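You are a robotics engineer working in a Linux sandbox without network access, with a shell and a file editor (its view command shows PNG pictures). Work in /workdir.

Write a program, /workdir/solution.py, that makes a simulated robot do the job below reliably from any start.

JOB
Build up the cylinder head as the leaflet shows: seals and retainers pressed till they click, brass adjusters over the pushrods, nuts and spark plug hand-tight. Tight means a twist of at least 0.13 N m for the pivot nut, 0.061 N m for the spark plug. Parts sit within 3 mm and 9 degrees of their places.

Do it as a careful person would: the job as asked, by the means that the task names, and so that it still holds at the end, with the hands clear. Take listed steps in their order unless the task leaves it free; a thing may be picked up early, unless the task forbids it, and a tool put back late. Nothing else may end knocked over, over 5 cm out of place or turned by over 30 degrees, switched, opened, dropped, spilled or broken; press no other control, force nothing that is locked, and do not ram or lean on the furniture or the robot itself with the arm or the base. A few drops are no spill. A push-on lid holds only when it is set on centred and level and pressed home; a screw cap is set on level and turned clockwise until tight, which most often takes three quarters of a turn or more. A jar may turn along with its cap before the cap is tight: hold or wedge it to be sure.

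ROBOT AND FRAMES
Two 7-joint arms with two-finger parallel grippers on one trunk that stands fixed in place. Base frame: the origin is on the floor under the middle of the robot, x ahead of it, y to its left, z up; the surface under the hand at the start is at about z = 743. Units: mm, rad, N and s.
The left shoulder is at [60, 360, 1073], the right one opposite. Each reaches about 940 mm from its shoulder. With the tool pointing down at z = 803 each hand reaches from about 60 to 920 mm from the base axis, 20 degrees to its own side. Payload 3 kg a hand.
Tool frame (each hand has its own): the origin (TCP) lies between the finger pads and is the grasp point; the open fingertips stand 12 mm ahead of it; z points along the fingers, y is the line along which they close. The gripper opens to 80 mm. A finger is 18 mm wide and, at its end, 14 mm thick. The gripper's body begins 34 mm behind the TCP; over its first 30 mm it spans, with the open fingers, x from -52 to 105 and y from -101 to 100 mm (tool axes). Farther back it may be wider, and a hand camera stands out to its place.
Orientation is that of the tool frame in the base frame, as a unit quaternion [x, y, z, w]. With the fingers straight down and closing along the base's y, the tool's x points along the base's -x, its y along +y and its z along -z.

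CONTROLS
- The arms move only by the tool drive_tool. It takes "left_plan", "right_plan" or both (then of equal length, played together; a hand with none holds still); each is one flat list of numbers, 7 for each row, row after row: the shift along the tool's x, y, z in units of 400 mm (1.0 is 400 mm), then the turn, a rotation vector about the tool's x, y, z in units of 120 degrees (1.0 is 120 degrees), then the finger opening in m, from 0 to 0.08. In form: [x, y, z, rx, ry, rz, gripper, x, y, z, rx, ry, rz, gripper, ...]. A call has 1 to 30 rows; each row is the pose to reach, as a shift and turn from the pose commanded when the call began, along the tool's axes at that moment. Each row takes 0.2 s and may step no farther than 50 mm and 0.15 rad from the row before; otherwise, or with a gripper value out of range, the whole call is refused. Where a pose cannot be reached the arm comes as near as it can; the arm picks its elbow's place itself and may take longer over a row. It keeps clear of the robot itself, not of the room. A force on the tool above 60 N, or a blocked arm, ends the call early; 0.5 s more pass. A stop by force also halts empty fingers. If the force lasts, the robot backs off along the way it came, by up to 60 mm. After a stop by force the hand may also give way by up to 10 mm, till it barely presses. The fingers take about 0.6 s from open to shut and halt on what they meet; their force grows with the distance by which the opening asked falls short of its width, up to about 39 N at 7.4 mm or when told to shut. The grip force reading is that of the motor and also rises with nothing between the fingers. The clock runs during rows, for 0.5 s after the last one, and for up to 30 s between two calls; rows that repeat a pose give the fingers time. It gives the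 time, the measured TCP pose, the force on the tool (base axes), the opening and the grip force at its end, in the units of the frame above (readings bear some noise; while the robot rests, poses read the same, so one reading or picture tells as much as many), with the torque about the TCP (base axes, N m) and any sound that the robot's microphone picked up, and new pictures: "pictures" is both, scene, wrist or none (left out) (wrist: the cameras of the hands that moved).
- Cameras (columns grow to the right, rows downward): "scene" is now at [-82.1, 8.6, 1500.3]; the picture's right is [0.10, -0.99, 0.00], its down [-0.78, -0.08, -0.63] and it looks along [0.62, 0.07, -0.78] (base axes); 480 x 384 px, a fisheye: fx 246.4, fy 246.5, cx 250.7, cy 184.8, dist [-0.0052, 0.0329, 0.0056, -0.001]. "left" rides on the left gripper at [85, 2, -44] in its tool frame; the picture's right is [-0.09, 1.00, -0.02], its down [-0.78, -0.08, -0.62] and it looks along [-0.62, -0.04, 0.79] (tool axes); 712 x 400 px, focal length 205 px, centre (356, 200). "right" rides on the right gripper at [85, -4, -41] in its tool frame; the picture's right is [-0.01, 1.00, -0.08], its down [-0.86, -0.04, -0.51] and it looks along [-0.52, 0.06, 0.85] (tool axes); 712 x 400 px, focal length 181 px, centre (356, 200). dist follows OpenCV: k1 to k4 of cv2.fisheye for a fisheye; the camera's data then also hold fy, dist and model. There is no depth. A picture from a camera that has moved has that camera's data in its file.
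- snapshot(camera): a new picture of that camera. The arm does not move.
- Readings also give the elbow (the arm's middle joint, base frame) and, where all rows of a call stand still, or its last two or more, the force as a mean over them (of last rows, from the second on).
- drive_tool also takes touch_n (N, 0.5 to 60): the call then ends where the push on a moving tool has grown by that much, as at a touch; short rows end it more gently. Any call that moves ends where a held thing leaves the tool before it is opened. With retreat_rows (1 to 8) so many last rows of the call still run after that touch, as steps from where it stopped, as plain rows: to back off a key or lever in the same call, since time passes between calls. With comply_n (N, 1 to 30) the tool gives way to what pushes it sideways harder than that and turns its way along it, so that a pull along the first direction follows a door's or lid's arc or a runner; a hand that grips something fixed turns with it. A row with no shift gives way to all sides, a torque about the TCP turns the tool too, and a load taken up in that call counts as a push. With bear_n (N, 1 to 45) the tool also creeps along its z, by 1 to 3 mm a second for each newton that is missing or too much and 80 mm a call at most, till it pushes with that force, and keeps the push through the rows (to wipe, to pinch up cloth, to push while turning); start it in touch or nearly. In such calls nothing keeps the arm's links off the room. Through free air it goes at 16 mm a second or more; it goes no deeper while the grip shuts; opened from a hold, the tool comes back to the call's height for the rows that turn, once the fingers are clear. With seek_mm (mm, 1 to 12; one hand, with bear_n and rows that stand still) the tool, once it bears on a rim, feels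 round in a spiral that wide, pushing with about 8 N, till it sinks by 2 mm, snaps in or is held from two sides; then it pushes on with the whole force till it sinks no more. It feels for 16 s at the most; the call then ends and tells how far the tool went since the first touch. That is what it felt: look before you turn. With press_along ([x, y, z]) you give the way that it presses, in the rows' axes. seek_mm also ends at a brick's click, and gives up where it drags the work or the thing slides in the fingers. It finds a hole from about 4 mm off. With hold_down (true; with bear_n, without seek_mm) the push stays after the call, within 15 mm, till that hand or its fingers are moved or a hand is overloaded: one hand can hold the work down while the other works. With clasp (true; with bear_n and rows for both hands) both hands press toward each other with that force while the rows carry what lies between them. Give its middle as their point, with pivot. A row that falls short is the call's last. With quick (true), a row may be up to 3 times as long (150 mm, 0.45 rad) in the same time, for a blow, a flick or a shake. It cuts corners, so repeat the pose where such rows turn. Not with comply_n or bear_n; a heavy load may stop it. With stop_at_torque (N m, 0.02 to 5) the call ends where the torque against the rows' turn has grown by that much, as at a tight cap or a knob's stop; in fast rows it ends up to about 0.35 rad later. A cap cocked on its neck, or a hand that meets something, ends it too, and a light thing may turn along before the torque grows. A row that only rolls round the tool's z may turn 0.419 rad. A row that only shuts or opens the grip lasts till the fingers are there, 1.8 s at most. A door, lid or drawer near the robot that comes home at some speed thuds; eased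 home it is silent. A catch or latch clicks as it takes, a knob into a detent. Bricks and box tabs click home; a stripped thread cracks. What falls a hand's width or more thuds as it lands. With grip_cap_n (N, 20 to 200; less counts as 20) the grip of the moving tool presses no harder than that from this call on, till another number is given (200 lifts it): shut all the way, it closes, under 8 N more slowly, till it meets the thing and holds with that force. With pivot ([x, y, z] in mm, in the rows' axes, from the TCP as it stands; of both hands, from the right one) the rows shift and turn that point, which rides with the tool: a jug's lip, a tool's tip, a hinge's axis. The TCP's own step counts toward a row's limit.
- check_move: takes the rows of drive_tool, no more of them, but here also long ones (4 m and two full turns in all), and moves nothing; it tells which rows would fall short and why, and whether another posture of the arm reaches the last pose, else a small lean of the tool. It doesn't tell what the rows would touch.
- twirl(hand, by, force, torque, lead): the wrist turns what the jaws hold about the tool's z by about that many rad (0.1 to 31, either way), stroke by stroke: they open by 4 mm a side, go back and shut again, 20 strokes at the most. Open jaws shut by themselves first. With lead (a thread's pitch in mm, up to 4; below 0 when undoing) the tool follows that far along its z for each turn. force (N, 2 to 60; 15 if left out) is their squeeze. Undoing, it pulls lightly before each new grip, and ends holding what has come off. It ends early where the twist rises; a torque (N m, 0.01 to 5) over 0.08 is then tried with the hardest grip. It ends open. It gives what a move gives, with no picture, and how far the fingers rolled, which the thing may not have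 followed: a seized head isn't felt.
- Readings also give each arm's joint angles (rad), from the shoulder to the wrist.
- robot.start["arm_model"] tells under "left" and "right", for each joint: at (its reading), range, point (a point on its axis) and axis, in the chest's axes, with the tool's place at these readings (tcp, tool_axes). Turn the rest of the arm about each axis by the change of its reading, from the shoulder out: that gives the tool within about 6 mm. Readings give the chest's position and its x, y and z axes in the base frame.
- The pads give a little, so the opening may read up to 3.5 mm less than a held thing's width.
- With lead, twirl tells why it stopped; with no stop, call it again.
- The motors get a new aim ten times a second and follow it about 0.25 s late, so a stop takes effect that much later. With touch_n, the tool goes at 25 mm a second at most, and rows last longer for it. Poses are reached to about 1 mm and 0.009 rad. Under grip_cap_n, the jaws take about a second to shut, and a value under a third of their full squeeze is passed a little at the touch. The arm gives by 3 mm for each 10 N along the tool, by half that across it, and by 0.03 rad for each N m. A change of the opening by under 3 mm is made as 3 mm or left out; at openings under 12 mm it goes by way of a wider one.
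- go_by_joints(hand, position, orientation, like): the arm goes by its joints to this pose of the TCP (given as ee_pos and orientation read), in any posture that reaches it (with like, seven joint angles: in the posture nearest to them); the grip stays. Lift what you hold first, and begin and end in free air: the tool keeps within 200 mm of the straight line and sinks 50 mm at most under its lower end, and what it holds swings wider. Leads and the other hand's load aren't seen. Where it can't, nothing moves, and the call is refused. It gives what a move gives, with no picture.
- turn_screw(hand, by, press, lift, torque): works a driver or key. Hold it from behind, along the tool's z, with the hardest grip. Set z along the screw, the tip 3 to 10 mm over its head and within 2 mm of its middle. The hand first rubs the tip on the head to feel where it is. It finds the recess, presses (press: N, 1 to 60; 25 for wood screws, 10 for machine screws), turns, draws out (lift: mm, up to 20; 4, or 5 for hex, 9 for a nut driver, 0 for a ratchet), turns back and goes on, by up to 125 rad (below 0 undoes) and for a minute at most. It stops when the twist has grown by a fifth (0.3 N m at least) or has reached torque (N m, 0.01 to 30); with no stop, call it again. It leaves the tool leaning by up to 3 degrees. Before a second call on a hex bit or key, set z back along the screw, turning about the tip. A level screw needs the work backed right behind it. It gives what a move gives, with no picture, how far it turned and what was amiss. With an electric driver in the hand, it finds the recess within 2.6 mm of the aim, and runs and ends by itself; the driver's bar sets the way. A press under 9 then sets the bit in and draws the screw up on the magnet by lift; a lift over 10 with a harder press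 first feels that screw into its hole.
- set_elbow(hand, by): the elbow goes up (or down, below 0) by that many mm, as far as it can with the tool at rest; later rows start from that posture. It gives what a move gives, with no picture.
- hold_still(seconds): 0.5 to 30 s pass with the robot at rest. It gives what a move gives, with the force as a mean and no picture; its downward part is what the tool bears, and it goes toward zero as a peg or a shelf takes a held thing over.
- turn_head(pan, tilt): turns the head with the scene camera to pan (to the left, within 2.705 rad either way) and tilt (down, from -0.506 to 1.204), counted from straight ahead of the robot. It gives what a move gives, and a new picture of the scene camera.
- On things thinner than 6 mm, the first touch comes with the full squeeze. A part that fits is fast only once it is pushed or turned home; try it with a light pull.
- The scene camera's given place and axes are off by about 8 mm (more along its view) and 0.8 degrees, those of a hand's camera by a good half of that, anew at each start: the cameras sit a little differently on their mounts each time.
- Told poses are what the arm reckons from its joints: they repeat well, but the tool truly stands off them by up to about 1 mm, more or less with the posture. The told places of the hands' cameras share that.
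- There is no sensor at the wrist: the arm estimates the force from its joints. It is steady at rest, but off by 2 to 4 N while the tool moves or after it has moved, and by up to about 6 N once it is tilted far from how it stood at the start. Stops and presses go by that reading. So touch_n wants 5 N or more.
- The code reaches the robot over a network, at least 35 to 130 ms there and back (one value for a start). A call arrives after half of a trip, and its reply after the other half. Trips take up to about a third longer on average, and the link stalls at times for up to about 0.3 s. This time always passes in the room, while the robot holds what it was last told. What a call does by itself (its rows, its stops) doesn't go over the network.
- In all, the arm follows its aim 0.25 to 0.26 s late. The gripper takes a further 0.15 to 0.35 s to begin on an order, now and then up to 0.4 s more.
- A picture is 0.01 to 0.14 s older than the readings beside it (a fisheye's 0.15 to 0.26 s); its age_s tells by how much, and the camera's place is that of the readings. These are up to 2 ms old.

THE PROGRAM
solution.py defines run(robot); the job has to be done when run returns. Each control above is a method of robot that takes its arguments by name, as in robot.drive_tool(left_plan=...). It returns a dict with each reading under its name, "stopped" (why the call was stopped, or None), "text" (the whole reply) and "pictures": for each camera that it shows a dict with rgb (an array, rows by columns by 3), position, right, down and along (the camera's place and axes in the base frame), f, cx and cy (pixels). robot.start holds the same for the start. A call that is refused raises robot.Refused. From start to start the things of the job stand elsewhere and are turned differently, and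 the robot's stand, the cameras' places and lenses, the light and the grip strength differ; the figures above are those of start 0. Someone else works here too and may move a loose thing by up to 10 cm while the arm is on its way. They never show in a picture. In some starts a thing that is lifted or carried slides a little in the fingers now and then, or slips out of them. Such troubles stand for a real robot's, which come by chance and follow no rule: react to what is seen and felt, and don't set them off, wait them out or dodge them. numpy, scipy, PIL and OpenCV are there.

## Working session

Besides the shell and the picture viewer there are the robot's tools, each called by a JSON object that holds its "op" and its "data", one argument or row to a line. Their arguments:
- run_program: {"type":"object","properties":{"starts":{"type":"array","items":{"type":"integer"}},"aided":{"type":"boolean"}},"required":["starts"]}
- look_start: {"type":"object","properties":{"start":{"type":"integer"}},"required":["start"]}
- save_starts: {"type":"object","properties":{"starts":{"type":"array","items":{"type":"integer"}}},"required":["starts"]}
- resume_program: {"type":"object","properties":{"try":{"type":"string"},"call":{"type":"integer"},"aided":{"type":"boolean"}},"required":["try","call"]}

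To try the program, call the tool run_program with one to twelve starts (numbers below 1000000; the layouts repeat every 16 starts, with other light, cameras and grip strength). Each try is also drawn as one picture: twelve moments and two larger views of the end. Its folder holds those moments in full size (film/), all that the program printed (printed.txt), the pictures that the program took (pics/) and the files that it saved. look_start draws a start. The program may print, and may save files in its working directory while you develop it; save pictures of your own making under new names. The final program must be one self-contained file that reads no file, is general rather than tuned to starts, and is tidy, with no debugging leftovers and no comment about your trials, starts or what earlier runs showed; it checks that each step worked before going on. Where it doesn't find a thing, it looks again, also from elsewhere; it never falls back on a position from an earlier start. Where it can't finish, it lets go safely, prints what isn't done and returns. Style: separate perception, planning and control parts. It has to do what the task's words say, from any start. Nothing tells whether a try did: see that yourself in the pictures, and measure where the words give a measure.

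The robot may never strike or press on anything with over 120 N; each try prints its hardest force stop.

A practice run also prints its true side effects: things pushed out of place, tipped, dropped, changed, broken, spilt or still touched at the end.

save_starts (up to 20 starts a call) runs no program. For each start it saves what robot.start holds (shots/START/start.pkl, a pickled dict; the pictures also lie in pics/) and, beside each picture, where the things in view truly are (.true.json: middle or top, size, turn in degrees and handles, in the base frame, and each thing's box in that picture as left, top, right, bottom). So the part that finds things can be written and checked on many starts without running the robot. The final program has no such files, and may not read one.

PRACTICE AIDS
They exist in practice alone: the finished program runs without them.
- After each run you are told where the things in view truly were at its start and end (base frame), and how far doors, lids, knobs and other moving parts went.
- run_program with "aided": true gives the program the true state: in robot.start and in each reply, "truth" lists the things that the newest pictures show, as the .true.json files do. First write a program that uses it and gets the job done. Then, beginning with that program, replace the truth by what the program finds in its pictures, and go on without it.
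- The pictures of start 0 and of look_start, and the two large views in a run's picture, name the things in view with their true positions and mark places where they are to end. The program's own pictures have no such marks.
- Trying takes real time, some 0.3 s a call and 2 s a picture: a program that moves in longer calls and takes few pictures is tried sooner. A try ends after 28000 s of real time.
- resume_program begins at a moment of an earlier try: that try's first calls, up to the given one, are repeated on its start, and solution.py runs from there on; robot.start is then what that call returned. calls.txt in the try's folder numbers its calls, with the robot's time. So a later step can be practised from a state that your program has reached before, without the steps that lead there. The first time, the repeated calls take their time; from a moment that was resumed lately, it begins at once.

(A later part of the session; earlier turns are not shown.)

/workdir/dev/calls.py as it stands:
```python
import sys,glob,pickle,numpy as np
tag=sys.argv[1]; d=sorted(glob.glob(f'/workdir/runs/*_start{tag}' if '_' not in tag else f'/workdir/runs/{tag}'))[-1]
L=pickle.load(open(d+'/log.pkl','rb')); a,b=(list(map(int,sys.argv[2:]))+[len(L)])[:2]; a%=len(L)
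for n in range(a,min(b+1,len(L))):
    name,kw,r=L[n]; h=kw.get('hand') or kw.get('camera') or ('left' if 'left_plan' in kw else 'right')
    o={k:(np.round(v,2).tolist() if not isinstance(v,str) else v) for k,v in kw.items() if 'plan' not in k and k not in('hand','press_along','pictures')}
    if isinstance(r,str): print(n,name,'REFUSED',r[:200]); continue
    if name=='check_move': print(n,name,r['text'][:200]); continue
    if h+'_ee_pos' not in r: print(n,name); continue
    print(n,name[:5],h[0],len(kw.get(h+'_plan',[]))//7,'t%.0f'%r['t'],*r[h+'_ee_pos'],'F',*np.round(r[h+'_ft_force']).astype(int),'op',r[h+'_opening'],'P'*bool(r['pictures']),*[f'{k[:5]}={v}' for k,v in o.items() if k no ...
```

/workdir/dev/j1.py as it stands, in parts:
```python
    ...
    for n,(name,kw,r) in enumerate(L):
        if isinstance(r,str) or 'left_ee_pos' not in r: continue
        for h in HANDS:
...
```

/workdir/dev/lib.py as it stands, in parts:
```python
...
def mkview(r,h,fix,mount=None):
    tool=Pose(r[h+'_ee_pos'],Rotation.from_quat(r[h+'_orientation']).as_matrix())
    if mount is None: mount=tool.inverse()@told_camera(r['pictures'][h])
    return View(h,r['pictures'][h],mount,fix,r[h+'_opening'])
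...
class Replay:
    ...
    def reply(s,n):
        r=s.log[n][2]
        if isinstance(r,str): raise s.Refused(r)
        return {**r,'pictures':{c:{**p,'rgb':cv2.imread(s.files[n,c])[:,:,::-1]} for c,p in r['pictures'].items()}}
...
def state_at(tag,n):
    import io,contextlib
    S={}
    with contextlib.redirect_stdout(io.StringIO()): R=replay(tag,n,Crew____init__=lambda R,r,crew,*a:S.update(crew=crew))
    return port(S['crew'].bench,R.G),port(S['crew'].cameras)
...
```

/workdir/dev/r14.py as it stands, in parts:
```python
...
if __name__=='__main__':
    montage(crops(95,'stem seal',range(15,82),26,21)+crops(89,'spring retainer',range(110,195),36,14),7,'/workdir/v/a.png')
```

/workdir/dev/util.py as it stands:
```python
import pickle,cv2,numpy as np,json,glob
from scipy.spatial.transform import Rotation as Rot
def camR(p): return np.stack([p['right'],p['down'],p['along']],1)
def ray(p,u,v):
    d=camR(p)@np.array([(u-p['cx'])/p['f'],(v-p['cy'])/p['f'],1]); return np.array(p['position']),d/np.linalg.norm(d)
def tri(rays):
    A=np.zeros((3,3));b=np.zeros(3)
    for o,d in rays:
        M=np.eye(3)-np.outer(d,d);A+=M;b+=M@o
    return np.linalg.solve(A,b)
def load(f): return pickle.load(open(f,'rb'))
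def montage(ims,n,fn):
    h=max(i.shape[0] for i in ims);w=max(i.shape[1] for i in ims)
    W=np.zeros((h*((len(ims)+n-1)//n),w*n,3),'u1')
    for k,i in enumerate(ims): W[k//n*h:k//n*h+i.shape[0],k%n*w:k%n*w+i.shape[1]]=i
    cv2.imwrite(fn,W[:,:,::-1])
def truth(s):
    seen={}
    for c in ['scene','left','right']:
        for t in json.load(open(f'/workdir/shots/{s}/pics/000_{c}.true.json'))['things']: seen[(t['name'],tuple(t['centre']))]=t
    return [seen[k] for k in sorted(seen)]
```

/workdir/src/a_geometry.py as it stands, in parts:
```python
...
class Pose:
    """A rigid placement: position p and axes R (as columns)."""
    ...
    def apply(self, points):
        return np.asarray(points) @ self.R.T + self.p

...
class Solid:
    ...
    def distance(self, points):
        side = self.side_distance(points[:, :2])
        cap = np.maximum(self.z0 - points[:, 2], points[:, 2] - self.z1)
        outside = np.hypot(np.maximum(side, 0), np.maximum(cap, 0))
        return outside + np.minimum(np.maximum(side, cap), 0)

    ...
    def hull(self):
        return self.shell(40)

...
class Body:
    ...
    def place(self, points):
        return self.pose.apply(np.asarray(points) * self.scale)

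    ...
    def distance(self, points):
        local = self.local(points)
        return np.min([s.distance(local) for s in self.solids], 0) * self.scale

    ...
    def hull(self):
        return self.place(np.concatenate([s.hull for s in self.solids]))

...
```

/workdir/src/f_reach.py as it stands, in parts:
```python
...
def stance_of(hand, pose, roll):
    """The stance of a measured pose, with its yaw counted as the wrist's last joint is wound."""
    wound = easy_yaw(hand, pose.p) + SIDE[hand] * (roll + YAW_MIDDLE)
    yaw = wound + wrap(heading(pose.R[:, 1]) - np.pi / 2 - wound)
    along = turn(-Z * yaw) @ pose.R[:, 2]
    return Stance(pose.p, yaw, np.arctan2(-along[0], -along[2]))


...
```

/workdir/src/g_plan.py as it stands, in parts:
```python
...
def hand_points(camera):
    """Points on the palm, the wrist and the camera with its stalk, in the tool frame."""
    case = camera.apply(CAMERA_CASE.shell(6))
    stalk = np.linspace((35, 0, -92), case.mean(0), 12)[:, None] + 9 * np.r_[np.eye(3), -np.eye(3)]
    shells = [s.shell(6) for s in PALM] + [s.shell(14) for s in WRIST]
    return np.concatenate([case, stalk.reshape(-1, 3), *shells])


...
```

{"op": "run_program", "data": {
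  "starts": [92,95,81,85,88,89,91,83,53,76],
  "aided": true
}}

```text
start 92: the program ran to its end; ended at 163 s after 65 calls; force stops 0; side effects: none; picture: runs/020_start92/film.png
truly, at the start (base frame, mm): valve spring middle [567.0, 314.0, 747.0], turned 8.0 degrees; pushrod middle [778.0, -191.0, 784.0], turned 86.0 degrees; rocker arm middle [599.0, 3.0, 742.0], turned -74.0 degrees; valve spring middle [549.0, 115.0, 747.0], turned -170.0 degrees; pushrod middle [774.0, -243.0, 784.0], turned 86.0 degrees; rocker arm middle [626.0, -221.0, 742.0], turned -86.0 degrees; stem seal middle [719.0, 263.0, 738.0], turned 167.0 degrees; spring retainer middle [533.0, -258.0, 737.0], turned -56.0 degrees; pivot nut middle [600.0, 123.0, 739.0], turned 150.0 degrees; stem seal middle [594.0, 211.0, 738.0], turned -60.0 degrees; spring retainer middle [792.0, 403.0, 737.0], turned 117.0 degrees; pivot nut middle [783.0, -377.0, 739.0], turned 36.0 degrees; spark plug middle [518.0, -132.0, 743.0], turned -178.0 degrees
truly, at the end (base frame, mm): valve spring middle [567.0, 314.0, 747.0], turned 8.0 degrees; pushrod middle [778.0, -191.0, 784.0], turned 86.0 degrees; rocker arm middle [599.0, 3.0, 742.0], turned -74.0 degrees; valve spring middle [549.0, 115.0, 747.0], turned -170.0 degrees; rocker arm middle [626.0, -221.0, 742.0], turned -86.0 degrees; stem seal middle [729.0, 56.0, 829.0], turned 166.0 degrees; spring retainer middle [533.0, -258.0, 737.0], turned -56.0 degrees; pivot nut middle [600.0, 123.0, 739.0], turned 150.0 degrees; stem seal middle [652.0, 202.0, 739.0], turned 127.0 degrees; spring retainer middle [792.0, 403.0, 737.0], turned 117.0 degrees; spark plug middle [518.0, -132.0, 743.0], turned -178.0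 degrees
FLIP
Stopped: TypeError("can't multiply sequence by non-int of type 'numpy.bool'")
Not done: seal, spring, spring, retainer, retainer, pushrod, pushrod, rocker, rocker, nut, nut, plug

start 95: the program ran to its end; ended at 141 s after 52 calls; force stops 0; side effects: none; picture: runs/020_start95/film.png
truly, at the start (base frame, mm): valve spring middle [449.0, -63.0, 757.0], turned -173.0 degrees; pushrod middle [641.0, -304.0, 791.0], turned 88.0 degrees; rocker arm middle [453.0, -138.0, 753.0], turned 79.0 degrees; valve spring middle [522.0, 91.0, 757.0], turned -81.0 degrees; pushrod middle [639.0, -352.0, 791.0], turned 88.0 degrees; rocker arm middle [668.0, 57.0, 753.0], turned -156.0 degrees; stem seal middle [410.0, 195.0, 750.0], turned -35.0 degrees; spring retainer middle [471.0, 291.0, 749.0], turned 172.0 degrees; pivot nut middle [395.0, 85.0, 751.0], turned 161.0 degrees; stem seal middle [496.0, -406.0, 750.0], turned 116.0 degrees; spring retainer middle [435.0, -189.0, 749.0], turned 86.0 degrees; pivot nut middle [556.0, 139.0, 751.0], turned -17.0 degrees; spark plug middle [450.0, -367.0, 754.0], turned -169.0 degrees
truly, at the end (base frame, mm): valve spring middle [449.0, -63.0, 757.0], turned -173.0 degrees; pushrod middle [641.0, -304.0, 791.0], turned 88.0 degrees; rocker arm middle [453.0, -138.0, 753.0], turned 79.0 degrees; valve spring middle [522.0, 91.0, 757.0], turned -81.0 degrees; pushrod middle [639.0, -352.0, 791.0], turned 88.0 degrees; rocker arm middle [668.0, 57.0, 753.0], turned -156.0 degrees; stem seal middle [584.0, -59.0, 832.0], turned -35.0 degrees; spring retainer middle [471.0, 291.0, 749.0], turned 172.0 degrees; pivot nut middle [395.0, 85.0, 751.0], turned 161.0 degrees; stem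 seal middle [454.0, 9.0, 750.0], turned 177.0 degrees; spring retainer middle [435.0, -189.0, 749.0], turned 86.0 degrees; pivot nut middle [556.0, 139.0, 751.0], turned -17.0 degrees; spark plug middle [450.0, -367.0, 754.0], turned -169.0 degrees
FLIP
Stopped: TypeError("can't multiply sequence by non-int of type 'numpy.bool'")
Not done: seal, spring, spring, retainer, retainer, pushrod, pushrod, rocker, rocker, nut, nut, plug

start 81: the program ran to its end; ended at 693 s after 311 calls; force stops 3, the hardest at 90 N; side effects: vg nut0 was dropped, not set down; picture: runs/020_start81/film.png
truly, at the start (base frame, mm): valve spring middle [364.0, 186.0, 749.0], turned -50.0 degrees; pushrod middle [546.0, -192.0, 786.0], turned 92.0 degrees; rocker arm middle [320.0, -147.0, 745.0], turned -171.0 degrees; valve spring middle [600.0, -12.0, 749.0], turned 30.0 degrees; pushrod middle [549.0, -244.0, 786.0], turned 92.0 degrees; rocker arm middle [283.0, 262.0, 745.0], turned -103.0 degrees; stem seal middle [471.0, -244.0, 741.0], turned 67.0 degrees; spring retainer middle [436.0, 257.0, 740.0], turned -80.0 degrees; pivot nut middle [469.0, -137.0, 742.0], turned -84.0 degrees; stem seal middle [500.0, 224.0, 741.0], turned 12.0 degrees; spring retainer middle [610.0, 69.0, 740.0], turned 47.0 degrees; pivot nut middle [707.0, 264.0, 742.0], turned 54.0 degrees; spark plug middle [623.0, -350.0, 746.0], turned -177.0 degrees; leaflet middle [740.0, -11.0, 859.0], turned -87.0 degrees
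truly, at the end (base frame, mm): valve spring middle [471.0, 2.0, 834.0], turned -49.0 degrees; pushrod middle [524.0, 5.0, 815.0], turned 105.0 degrees; rocker arm middle [497.0, 2.0, 868.0], turned -87.0 degrees; valve spring middle [469.0, 47.0, 834.0], turned 170.0 degrees; rocker arm middle [495.0, 49.0, 868.0], turned -87.0 degrees; spring retainer middle [469.0, 47.0, 853.0], turned -79.0 degrees; pivot nut middle [464.0, -140.0, 742.0], turned -75.0 degrees; stem seal middle [469.0, 47.0, 830.0], turned 12.0 degrees; spring retainer middle [471.0, 2.0, 853.0], turned 61.0 degrees; pivot nut middle [707.0, 264.0, 742.0], turned 54.0 degrees; spark plug middle [623.0, -350.0, 746.0], turned -177.0 degrees; leaflet middle [740.0, -11.0, 859.0], turned -87.0 degrees
DROP 9 seal: the seal slipped out of the fingers
DROP 5 spring: the spring slipped out of the fingers
DROP 4 retainer: the retainer slipped out of the fingers
DROP 9 rocker: the rocker slipped out of the fingers
DROP 5 nut: the nut slipped out of the fingers
nut: a move fell short (stopped in row 17 (left hand): the force on the tool passed its limit at 60 N (the readings are from after the stop); the commanded pose is now the measured one)
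nut: a move fell short (stopped in row 3 (left hand): the force on the tool passed its limit at 60 N (the readings are from after the stop); the commanded pose is now the measured one)
nut: a move fell short (stopped in row 5 (left hand): the force on the tool passed its limit at 90 N (the readings are from after the stop); the commanded pose is now the measured one)
nut: the robot refused (row 1 steps farther than a row can; nothing moved)
nut: the robot refused (row 1 steps farther than a row can; nothing moved)
nut: the robot refused (row 1 steps farther than a row can; nothing moved)
nut: the robot refused (row 1 steps farther than a row can; nothing moved)
nut: the robot refused (row 1 steps farther than a row can; nothing moved)
nut: the robot refused (row 1 steps farther than a row can; nothing moved)
Stopped: Impasse('the nut could not be fitted')
Not done: nut, nut, plug

start 85: the program ran to its end; ended at 685 s after 276 calls; force stops 0; side effects: vg rocker1 was dropped, not set down; picture: runs/020_start85/film.png
truly, at the start (base frame, mm): valve spring middle [543.0, -18.0, 750.0], turned 2.0 degrees; pushrod middle [706.0, -357.0, 784.0], turned 83.0 degrees; rocker arm middle [621.0, -346.0, 746.0], turned 66.0 degrees; valve spring middle [669.0, 123.0, 750.0], turned -71.0 degrees; pushrod middle [700.0, -405.0, 784.0], turned 83.0 degrees; rocker arm middle [502.0, -159.0, 746.0], turned 2.0 degrees; stem seal middle [547.0, -143.0, 742.0], turned 122.0 degrees; spring retainer middle [606.0, -283.0, 741.0], turned -19.0 degrees; pivot nut middle [647.0, -422.0, 743.0], turned 94.0 degrees; stem seal middle [577.0, 28.0, 742.0], turned 177.0 degrees; pivot nut middle [557.0, -272.0, 743.0], turned 111.0 degrees; spark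 plug middle [670.0, -246.0, 765.0], turned -44.0 degrees
truly, at the end (base frame, mm): 
DROP 4 seal: the seal slipped out of the fingers
DROP 8 spring: the spring slipped out of the fingers
DROP 8 retainer: the retainer slipped out of the fingers
DROP 5 retainer: the pushrod slipped out of the fingers
DROP 8 rocker: the rocker slipped out of the fingers
Stopped: TypeError("can't multiply sequence by non-int of type 'numpy.bool'")
Not done: rocker, nut, nut, plug

start 88: the program ran to its end; ended at 143 s after 45 calls; force stops 0; side effects: vg seal0 was dropped, not set down; picture: runs/020_start88/film.png
truly, at the start (base frame, mm): valve spring middle [679.0, 241.0, 750.0], turned -150.0 degrees; pushrod middle [769.0, -224.0, 784.0], turned 91.0 degrees; rocker arm middle [570.0, 185.0, 746.0], turned -14.0 degrees; valve spring middle [542.0, 294.0, 750.0], turned -80.0 degrees; pushrod middle [770.0, -272.0, 784.0], turned 91.0 degrees; rocker arm middle [580.0, -298.0, 746.0], turned -150.0 degrees; stem seal middle [607.0, -211.0, 742.0], turned -115.0 degrees; spring retainer middle [515.0, 78.0, 741.0], turned -88.0 degrees; pivot nut middle [581.0, -63.0, 743.0], turned 30.0 degrees; spring retainer middle [877.0, 277.0, 741.0], turned 174.0 degrees; pivot nut middle [623.0, 216.0, 743.0], turned -104.0 degrees; spark plug middle [692.0, -264.0, 747.0], turned -163.0 degrees
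truly, at the end (base frame, mm): valve spring middle [679.0, 241.0, 750.0], turned -150.0 degrees; pushrod middle [769.0, -224.0, 784.0], turned 91.0 degrees; rocker arm middle [570.0, 185.0, 746.0], turned -14.0 degrees; valve spring middle [542.0, 294.0, 750.0], turned -80.0 degrees; pushrod middle [770.0, -272.0, 784.0], turned 91.0 degrees; rocker arm middle [580.0, -298.0, 746.0], turned -150.0 degrees; stem seal middle [643.0, -123.0, 742.0], turned -115.0 degrees; spring retainer middle [515.0, 78.0, 741.0], turned -88.0 degrees; pivot nut middle [581.0, -63.0, 743.0], turned 30.0 degrees; stem seal middle [699.0, 18.0, 825.0], turned 14.0 degrees; spring retainer middle [877.0, 277.0, 741.0], turned 174.0 degrees; pivot nut middle [623.0, 216.0, 743.0], turned -104.0 degrees; spark plug middle [692.0, -264.0, 747.0], turned -163.0 degrees
DROP 9 seal: the seal slipped out of the fingers
the seal has slid in the fingers
Stopped: TypeError("can't multiply sequence by non-int of type 'numpy.bool'")
Not done: seal, spring, spring, retainer, retainer, pushrod, pushrod, rocker, rocker, nut, nut, plug

start 89: the program ran to its end; ended at 273 s after 117 calls; force stops 0; side effects: none; picture: runs/020_start89/film.png
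truly, at the start (base frame, mm): valve spring middle [438.0, 129.0, 746.0], turned -169.0 degrees; pushrod middle [674.0, -56.0, 780.0], turned 92.0 degrees; rocker arm middle [424.0, 361.0, 742.0], turned 176.0 degrees; valve spring middle [395.0, 213.0, 746.0], turned 61.0 degrees; pushrod middle [703.0, -125.0, 780.0], turned 104.0 degrees; rocker arm middle [565.0, -117.0, 742.0], turned 43.0 degrees; stem seal middle [424.0, 67.0, 739.0], turned -8.0 degrees; spring retainer middle [745.0, -38.0, 738.0], turned -103.0 degrees; pivot nut middle [368.0, 152.0, 740.0], turned 64.0 degrees; stem seal middle [469.0, 479.0, 739.0], turned -58.0 degrees; spring retainer middle [449.0, 8.0, 738.0], turned 160.0 degrees; spark plug middle [490.0, -116.0, 744.0], turned -34.0 degrees; leaflet middle [846.0, 91.0, 859.0], turned -77.0 degrees
truly, at the end (base frame, mm): valve spring middle [568.0, 142.0, 825.0], turned -167.0 degrees; pushrod middle [674.0, -56.0, 780.0], turned 92.0 degrees; rocker arm middle [424.0, 361.0, 742.0], turned 176.0 degrees; valve spring middle [463.0, 203.0, 744.0], turned 121.0 degrees; pushrod middle [703.0, -125.0, 780.0], turned 104.0 degrees; rocker arm middle [565.0, -117.0, 742.0], turned 43.0 degrees; stem seal middle [579.0, 100.0, 821.0], turned -8.0 degrees; spring retainer middle [745.0, -38.0, 738.0], turned -103.0 degrees; spring retainer middle [449.0, 8.0, 738.0], turned 160.0 degrees; spark plug middle [490.0, -116.0, 744.0], turned -34.0 degrees
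DROP 5 seal: the seal slipped out of the fingers
DROP 5 spring: the spring slipped out of the fingers
spring: the spring is not where it was
Stopped: TypeError("can't multiply sequence by non-int of type 'numpy.bool'")
Not done: spring, retainer, retainer, pushrod, pushrod, rocker, rocker, nut, nut, plug

start 91: the program ran to its end; ended at 226 s after 83 calls; force stops 0; side effects: none; picture: runs/020_start91/film.png
truly, at the start (base frame, mm): valve spring middle [538.0, 556.0, 749.0], turned 17.0 degrees; pushrod middle [723.0, 7.0, 786.0], turned 100.0 degrees; rocker arm middle [678.0, -43.0, 745.0], turned -157.0 degrees; valve spring middle [577.0, 323.0, 749.0], turned -177.0 degrees; pushrod middle [740.0, -68.0, 786.0], turned 100.0 degrees; rocker arm middle [511.0, 85.0, 745.0], turned 64.0 degrees; stem seal middle [456.0, 507.0, 741.0], turned 72.0 degrees; spring retainer middle [525.0, 408.0, 740.0], turned 169.0 degrees; pivot nut middle [675.0, 328.0, 742.0], turned -15.0 degrees; stem seal middle [496.0, -40.0, 741.0], turned -102.0 degrees; spring retainer middle [546.0, -62.0, 740.0], turned -117.0 degrees; pivot nut middle [498.0, 212.0, 742.0], turned 137.0 degrees; spark plug middle [837.0, -96.0, 746.0], turned 81.0 degrees
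truly, at the end (base frame, mm): valve spring middle [549.0, 524.0, 747.0], turned 6.0 degrees; pushrod middle [723.0, 7.0, 786.0], turned 100.0 degrees; rocker arm middle [678.0, -43.0, 745.0], turned -157.0 degrees; valve spring middle [625.0, 210.0, 835.0], turned -136.0 degrees; pushrod middle [740.0, -68.0, 786.0], turned 100.0 degrees; rocker arm middle [511.0, 85.0, 745.0], turned 64.0 degrees; stem seal middle [632.0, 166.0, 831.0], turned 121.0 degrees; spring retainer middle [525.0, 408.0, 740.0], turned 169.0 degrees; spring retainer middle [546.0, -62.0, 740.0], turned -117.0 degrees; pivot nut middle [498.0, 212.0, 742.0], turned 137.0 degrees; spark plug middle [837.0, -96.0, 746.0], turned 81.0 degrees; top tool cabinet drawer middle [80.0, -777.0, 848.0], slid to 0.0 (shut 0.0, open 375.0)
truly, parts that move: top tool cabinet drawer slides from 0 (shut) to 375 (open) mm: 0 at the start, 0 to 0 on the way, 0 at the end
DROP 8 seal: the seal slipped out of the fingers
DROP 4 spring: the spring slipped out of the fingers
Stopped: TypeError("can't multiply sequence by non-int of type 'numpy.bool'")
Not done: spring, retainer, retainer, pushrod, pushrod, rocker, rocker, nut, nut, plug

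start 83: the program ran to its end; ended at 263 s after 108 calls; force stops 0; side effects: none; picture: runs/020_start83/film.png
truly, at the start (base frame, mm): valve spring middle [431.0, 25.0, 751.0], turned 43.0 degrees; pushrod middle [661.0, -319.0, 785.0], turned 86.0 degrees; rocker arm middle [449.0, -228.0, 747.0], turned -71.0 degrees; valve spring middle [602.0, 173.0, 751.0], turned -129.0 degrees; pushrod middle [658.0, -367.0, 785.0], turned 86.0 degrees; rocker arm middle [571.0, -440.0, 747.0], turned 58.0 degrees; stem seal middle [540.0, -293.0, 744.0], turned -17.0 degrees; spring retainer middle [465.0, 123.0, 742.0], turned 35.0 degrees; pivot nut middle [712.0, 8.0, 745.0], turned -126.0 degrees; stem seal middle [530.0, -38.0, 744.0], turned 169.0 degrees; spring retainer middle [573.0, -285.0, 742.0], turned -44.0 degrees; pivot nut middle [650.0, 146.0, 745.0], turned -71.0 degrees; spark plug middle [516.0, -405.0, 748.0], turned 1.0 degrees; leaflet middle [864.0, -157.0, 864.0], turned -90.0 degrees
truly, at the end (base frame, mm): valve spring middle [494.0, -34.0, 749.0], turned 108.0 degrees; pushrod middle [661.0, -319.0, 785.0], turned 86.0 degrees; rocker arm middle [449.0, -228.0, 747.0], turned -71.0 degrees; valve spring middle [612.0, -72.0, 830.0], turned -130.0 degrees; pushrod middle [658.0, -367.0, 785.0], turned 86.0 degrees; rocker arm middle [571.0, -440.0, 747.0], turned 58.0 degrees; stem seal middle [610.0, -114.0, 826.0], turned -17.0 degrees; spring retainer middle [465.0, 123.0, 742.0], turned 35.0 degrees; pivot nut middle [712.0, 8.0, 745.0], turned -126.0 degrees; spring retainer middle [573.0, -285.0, 742.0], turned -44.0 degrees; pivot nut middle [650.0, 146.0, 745.0], turned -71.0 degrees; spark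 plug middle [516.0, -405.0, 748.0], turned 1.0 degrees
DROP 4 seal: the seal slipped out of the fingers
DROP 7 spring: the spring slipped out of the fingers
Stopped: TypeError("can't multiply sequence by non-int of type 'numpy.bool'")
Not done: spring, retainer, retainer, pushrod, pushrod, rocker, rocker, nut, nut, plug

start 53: the program ran to its end; ended at 144 s after 56 calls; force stops 0; side effects: vg seal1 was dropped, not set down; picture: runs/020_start53/film.png
truly, at the start (base frame, mm): valve spring middle [543.0, -18.0, 750.0], turned 2.0 degrees; pushrod middle [706.0, -358.0, 784.0], turned 83.0 degrees; rocker arm middle [621.0, -346.0, 746.0], turned 66.0 degrees; valve spring middle [669.0, 123.0, 750.0], turned -71.0 degrees; pushrod middle [700.0, -405.0, 784.0], turned 83.0 degrees; rocker arm middle [502.0, -159.0, 746.0], turned 2.0 degrees; stem seal middle [547.0, -143.0, 742.0], turned 122.0 degrees; spring retainer middle [606.0, -284.0, 741.0], turned -19.0 degrees; pivot nut middle [647.0, -422.0, 743.0], turned 94.0 degrees; stem seal middle [577.0, 27.0, 742.0], turned 177.0 degrees; pivot nut middle [557.0, -272.0, 743.0], turned 111.0 degrees; spark plug middle [670.0, -247.0, 765.0], turned -44.0 degrees
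truly, at the end (base frame, mm): valve spring middle [543.0, -18.0, 750.0], turned 2.0 degrees; pushrod middle [706.0, -358.0, 784.0], turned 83.0 degrees; rocker arm middle [621.0, -346.0, 746.0], turned 66.0 degrees; valve spring middle [669.0, 123.0, 750.0], turned -71.0 degrees; pushrod middle [700.0, -405.0, 784.0], turned 83.0 degrees; rocker arm middle [502.0, -159.0, 746.0], turned 2.0 degrees; stem seal middle [671.0, -108.0, 825.0], turned 121.0 degrees; spring retainer middle [606.0, -284.0, 741.0], turned -19.0 degrees; pivot nut middle [647.0, -422.0, 743.0], turned 94.0 degrees; stem seal middle [607.0, -23.0, 745.0], turned -178.0 degrees; pivot nut middle [557.0, -272.0, 743.0], turned 111.0 degrees; spark plug middle [670.0, -247.0, 765.0], turned -44.0 degrees
DROP 8 seal: the seal slipped out of the fingers
Stopped: TypeError("can't multiply sequence by non-int of type 'numpy.bool'")
Not done: seal, spring, spring, retainer, retainer, pushrod, pushrod, rocker, rocker, nut, nut, plug

start 76: the program ran to its end; ended at 157 s after 51 calls; force stops 0; side effects: none; picture: runs/020_start76/film.png
truly, at the start (base frame, mm): valve spring middle [567.0, 314.0, 747.0], turned 8.0 degrees; pushrod middle [778.0, -191.0, 784.0], turned 86.0 degrees; rocker arm middle [599.0, 3.0, 742.0], turned -74.0 degrees; valve spring middle [549.0, 115.0, 747.0], turned -170.0 degrees; pushrod middle [774.0, -243.0, 784.0], turned 86.0 degrees; rocker arm middle [626.0, -221.0, 742.0], turned -86.0 degrees; stem seal middle [719.0, 263.0, 738.0], turned 167.0 degrees; spring retainer middle [533.0, -258.0, 737.0], turned -56.0 degrees; pivot nut middle [600.0, 123.0, 739.0], turned 150.0 degrees; stem seal middle [594.0, 211.0, 738.0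], turned -60.0 degrees; spring retainer middle [792.0, 403.0, 737.0], turned 117.0 degrees; pivot nut middle [764.0, -352.0, 739.0], turned -60.0 degrees; spark plug middle [518.0, -132.0, 743.0], turned -178.0 degrees
truly, at the end (base frame, mm): valve spring middle [567.0, 314.0, 747.0], turned 8.0 degrees; pushrod middle [778.0, -191.0, 784.0], turned 86.0 degrees; rocker arm middle [599.0, 3.0, 742.0], turned -74.0 degrees; valve spring middle [549.0, 115.0, 747.0], turned -170.0 degrees; pushrod middle [774.0, -243.0, 784.0], turned 86.0 degrees; rocker arm middle [626.0, -221.0, 742.0], turned -86.0 degrees; stem seal middle [729.0, 56.0, 829.0], turned 166.0 degrees; spring retainer middle [533.0, -258.0, 737.0], turned -56.0 degrees; pivot nut middle [600.0, 123.0, 739.0], turned 150.0 degrees; stem seal middle [574.0, 243.0, 739.0], turned 83.0 degrees; spring retainer middle [792.0, 403.0, 737.0], turned 117.0 degrees; spark plug middle [518.0, -132.0, 743.0], turned -178.0 degrees
FLIP
Stopped: TypeError("can't multiply sequence by non-int of type 'numpy.bool'")
Not done: seal, spring, spring, retainer, retainer, pushrod, pushrod, rocker, rocker, nut, nut, plug
```

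```bash
cd /workdir/dev && python3 calls.py 020_start81 -24 | cut -c1-190; python3 - <<'E'
import pickle,numpy as np
L=pickle.load(open('/workdir/runs/020_start81/log.pkl','rb'))
for n in range(len(L)-24,len(L)):
    r=L[n][2]
    if not isinstance(r,str) and 'left_joint angles' in r: print(n,np.round(r['left_joint angles'],2),r['left_elbow'],r['right_ee_pos'])
E
```

```text
288 drive r 12 t664 441.7 -121.2 906.0 F 1 1 2 op 80.0 P   
289 drive r 14 t668 468.2 -149.0 905.6 F -1 2 2 op 80.0 P   
290 drive r 22 t673 455.5 -93.6 905.7 F 0 0 2 op 80.0 P   
291 drive r 14 t678 330.1 -540.5 1109.8 F 0 2 1 op 80.0    
292 set_e r 0 t679 330.5 -540.2 1109.6 F 0 1 1 op 80.0  by=250   
293 check_move every row is in reach
294 drive l 21 t683 696.8 268.2 891.7 F 0 0 0 op 32.7 P the force on the tool passed its limit at 60 N (the readings  
295 check_move every row is in reach
296 drive l 6 t685 705.7 264.7 890.8 F 0 0 -1 op 32.7 P the force on the tool passed its limit at 60 N (the readings  
297 check_move every row is in reach
298 drive l 6 t688 716.5 262.4 878.3 F 0 0 0 op 32.7 P the force on the tool passed its limit at 90 N (the readings  
299 check_move every row is in reach
300 drive_tool REFUSED row 1 steps farther than a row can; nothing moved
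301 check_move every row is in reach
302 drive_tool REFUSED row 1 steps farther than a row can; nothing moved
303 check_move every row is in reach
304 drive_tool REFUSED row 1 steps farther than a row can; nothing moved
305 check_move every row is in reach
306 drive_tool REFUSED row 1 steps farther than a row can; nothing moved
307 check_move every row is in reach
308 drive_tool REFUSED row 1 steps farther than a row can; nothing moved
309 check_move every row is in reach
310 drive_tool REFUSED row 1 steps farther than a row can; nothing moved
311 drive_tool REFUSED row 1 steps farther than a row can; nothing moved
288 [-0.37 -0.75 -0.19  2.64 -0.13  1.26 -0.46] [-92.0, 318.0, 1359.1] [441.7, -121.2, 906.0]
289 [-0.37 -0.75 -0.19  2.64 -0.13  1.26 -0.46] [-92.0, 318.0, 1359.1] [468.2, -149.0, 905.6]
290 [-0.37 -0.75 -0.19  2.64 -0.13  1.26 -0.46] [-92.0, 318.0, 1359.1] [455.5, -93.6, 905.7]
291 [-0.37 -0.75 -0.19  2.64 -0.13  1.26 -0.46] [-92.0, 318.0, 1359.1] [330.1, -540.5, 1109.8]
292 [-0.37 -0.75 -0.19  2.64 -0.13  1.26 -0.46] [-92.0, 318.0, 1359.1] [330.5, -540.2, 1109.6]
294 [ 0.11  0.5   0.04  1.85 -0.03  0.78 -1.57] [282.1, 332.9, 1311.2] [330.3, -540.4, 1109.9]
296 [ 0.1   0.52  0.05  1.82 -0.03  0.78 -1.59] [288.2, 331.9, 1305.0] [330.4, -540.4, 1109.7]
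298 [ 0.1   0.52  0.05  1.93 -0.06  0.51 -1.57] [287.0, 333.0, 1306.8] [331.5, -540.3, 1109.0]
```

View /workdir/runs/020_start81/film.png

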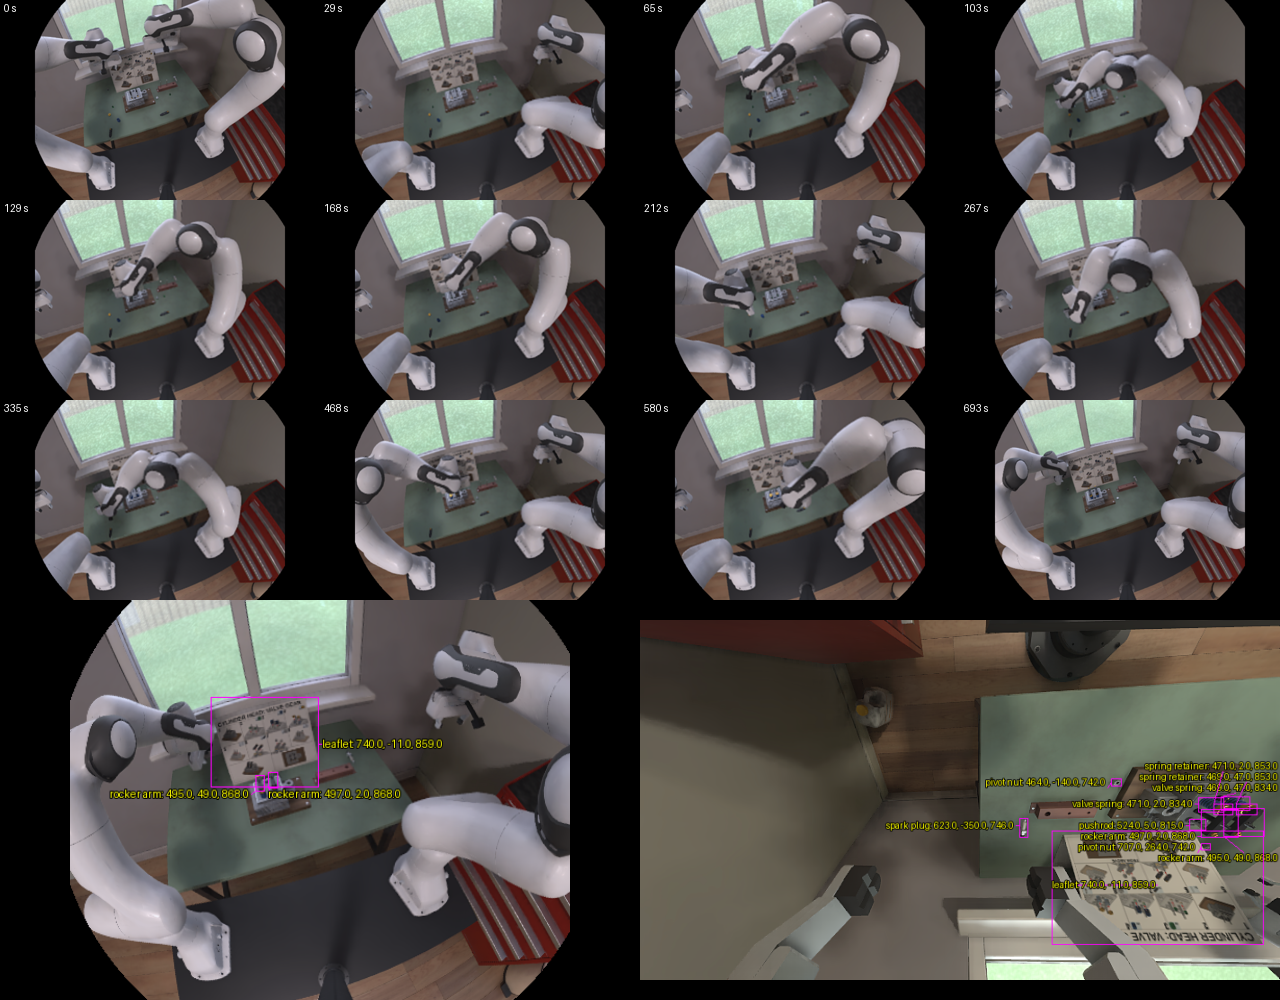

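```bash
cd /workdir/dev && cat > r17.py <<'E'
from lib import *
tag='020_start81'
b,cams=state_at(tag,293); R=Replay(tag)
print('table',b.table.place(np.c_[b.table.solids[0].corners,np.zeros(len(b.table.solids[0].corners))]).round(), 'leaflet',b.leaflet.hull.min(0),b.leaflet.hull.max(0))
ims=[]
for n in (294,296,298):
    r=R.reply(n); P=Pose(r['left_ee_pos'],Rotation.from_quat(r['left_orientation']).as_matrix()); s=stance_of('left',P,r['left_joint angles'][6])
    H=P.apply(hand_points(cams['left'])); print(n,np.degrees([s.yaw,s.tilt]),P.R[:,2],'cam',P.apply(cams['left'].p),'xmax',H[H[:,0].argmax()],'leaf dist',b.leaflet.distance(H).min(), r['left_torque'])
    ims.append(r['pictures']['left']['rgb'][::-1,::-1])
print(R.log[294][2]['text'][:600])
im=R.start['pictures']['scene']['rgb']; ims.append(cv2.resize(im[:200,60:416],(712,400),interpolation=cv2.INTER_CUBIC))
montage([np.ascontiguousarray(i) for i in ims],2,'/workdir/v/a.png')
E
python3 r17.py
```

```text
table [[ 848.  520.  736.]
 [ 249.  495.  736.]
 [ 231.  476.  736.]
 [ 271. -477.  736.]
 [ 290. -494.  736.]
 [ 895. -469.  736.]
 [ 913. -450.  736.]
 [ 925. -167.  736.]
 [ 912.  139.  736.]
 [ 873.  497.  736.]] leaflet [ 640.03  -211.993  736.978] [841.295 189.407 984.578]
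294 [-99.083   0.1  ] [ 0.004  0.001 -1.   ] cam [713.394 357.693 934.076] xmax [801.913 274.595 944.164] leaf dist 35.21973421380312 [-0.07, 0.17, -0.09]
296 [-100.712    0.076] [ 0.014 -0.001 -1.   ] cam [724.42  353.781 933.158] xmax [810.438 268.225 944.275] leaf dist 31.910117673769577 [-0.26, 0.14, -0.01]
298 [-101.       0.883] [ 0.185 -0.02  -0.983] cam [728.174 352.238 921.578] xmax [811.033 261.835 930.685] leaf dist 31.758663009288707 [-0.18, 0.14, 0.0]
t: 683.4
left_ee_pos: [696.8, 268.2, 891.7]
left_orientation: [0.761, 0.649, 0.002, 0.001]
left_ft_force: [-0.2, -0.3, -0.1]
left_torque: [-0.07, 0.17, -0.09]
left_opening: 32.7
left_gripper_force: 0.2
left_joint angles: [0.106, 0.501, 0.04, 1.854, -0.03, 0.784, -1.567]
left_elbow: [282.1, 332.9, 1311.2]
right_ee_pos: [330.3, -540.4, 1109.9]
right_orientation: [-0.001, 1.0, -0.001, 0.001]
right_ft_force: [-0.5, 0.6, 1.0]
right_torque: [-0.15, 0.01, -0.01]
right_opening: 80.0
right_gripper_force: 0.1
right_joint angles: [-0.223, -0.782, -0.304, 2.635, -0.225, 1.269, -0.379]
right_elbow: [-108.0
```

View /workdir/v/a.png

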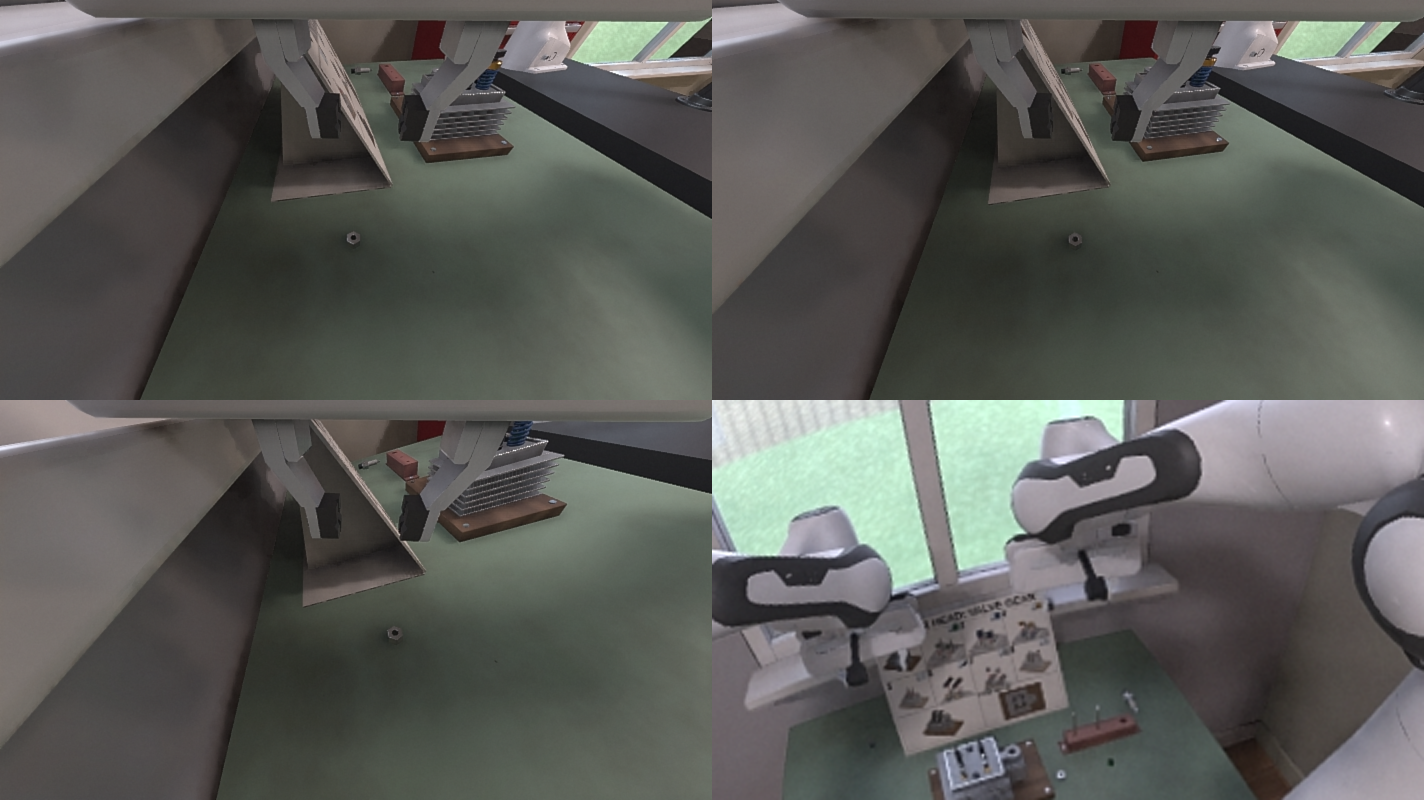

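```bash
cd /workdir/dev && cat > r18.py <<'E'
from lib import *
ims=[]
for s in range(16):
    st=load(f'/workdir/shots/{s}/start.pkl'); im=st['pictures']['scene']['rgb'][:270,50:430].copy(); cv2.putText(im,str(s),(3,16),0,.6,(255,255,0),2); ims.append(im)
montage(ims,4,'/workdir/v/a.png')
E
python3 r18.py
```

```text
(no output)
```

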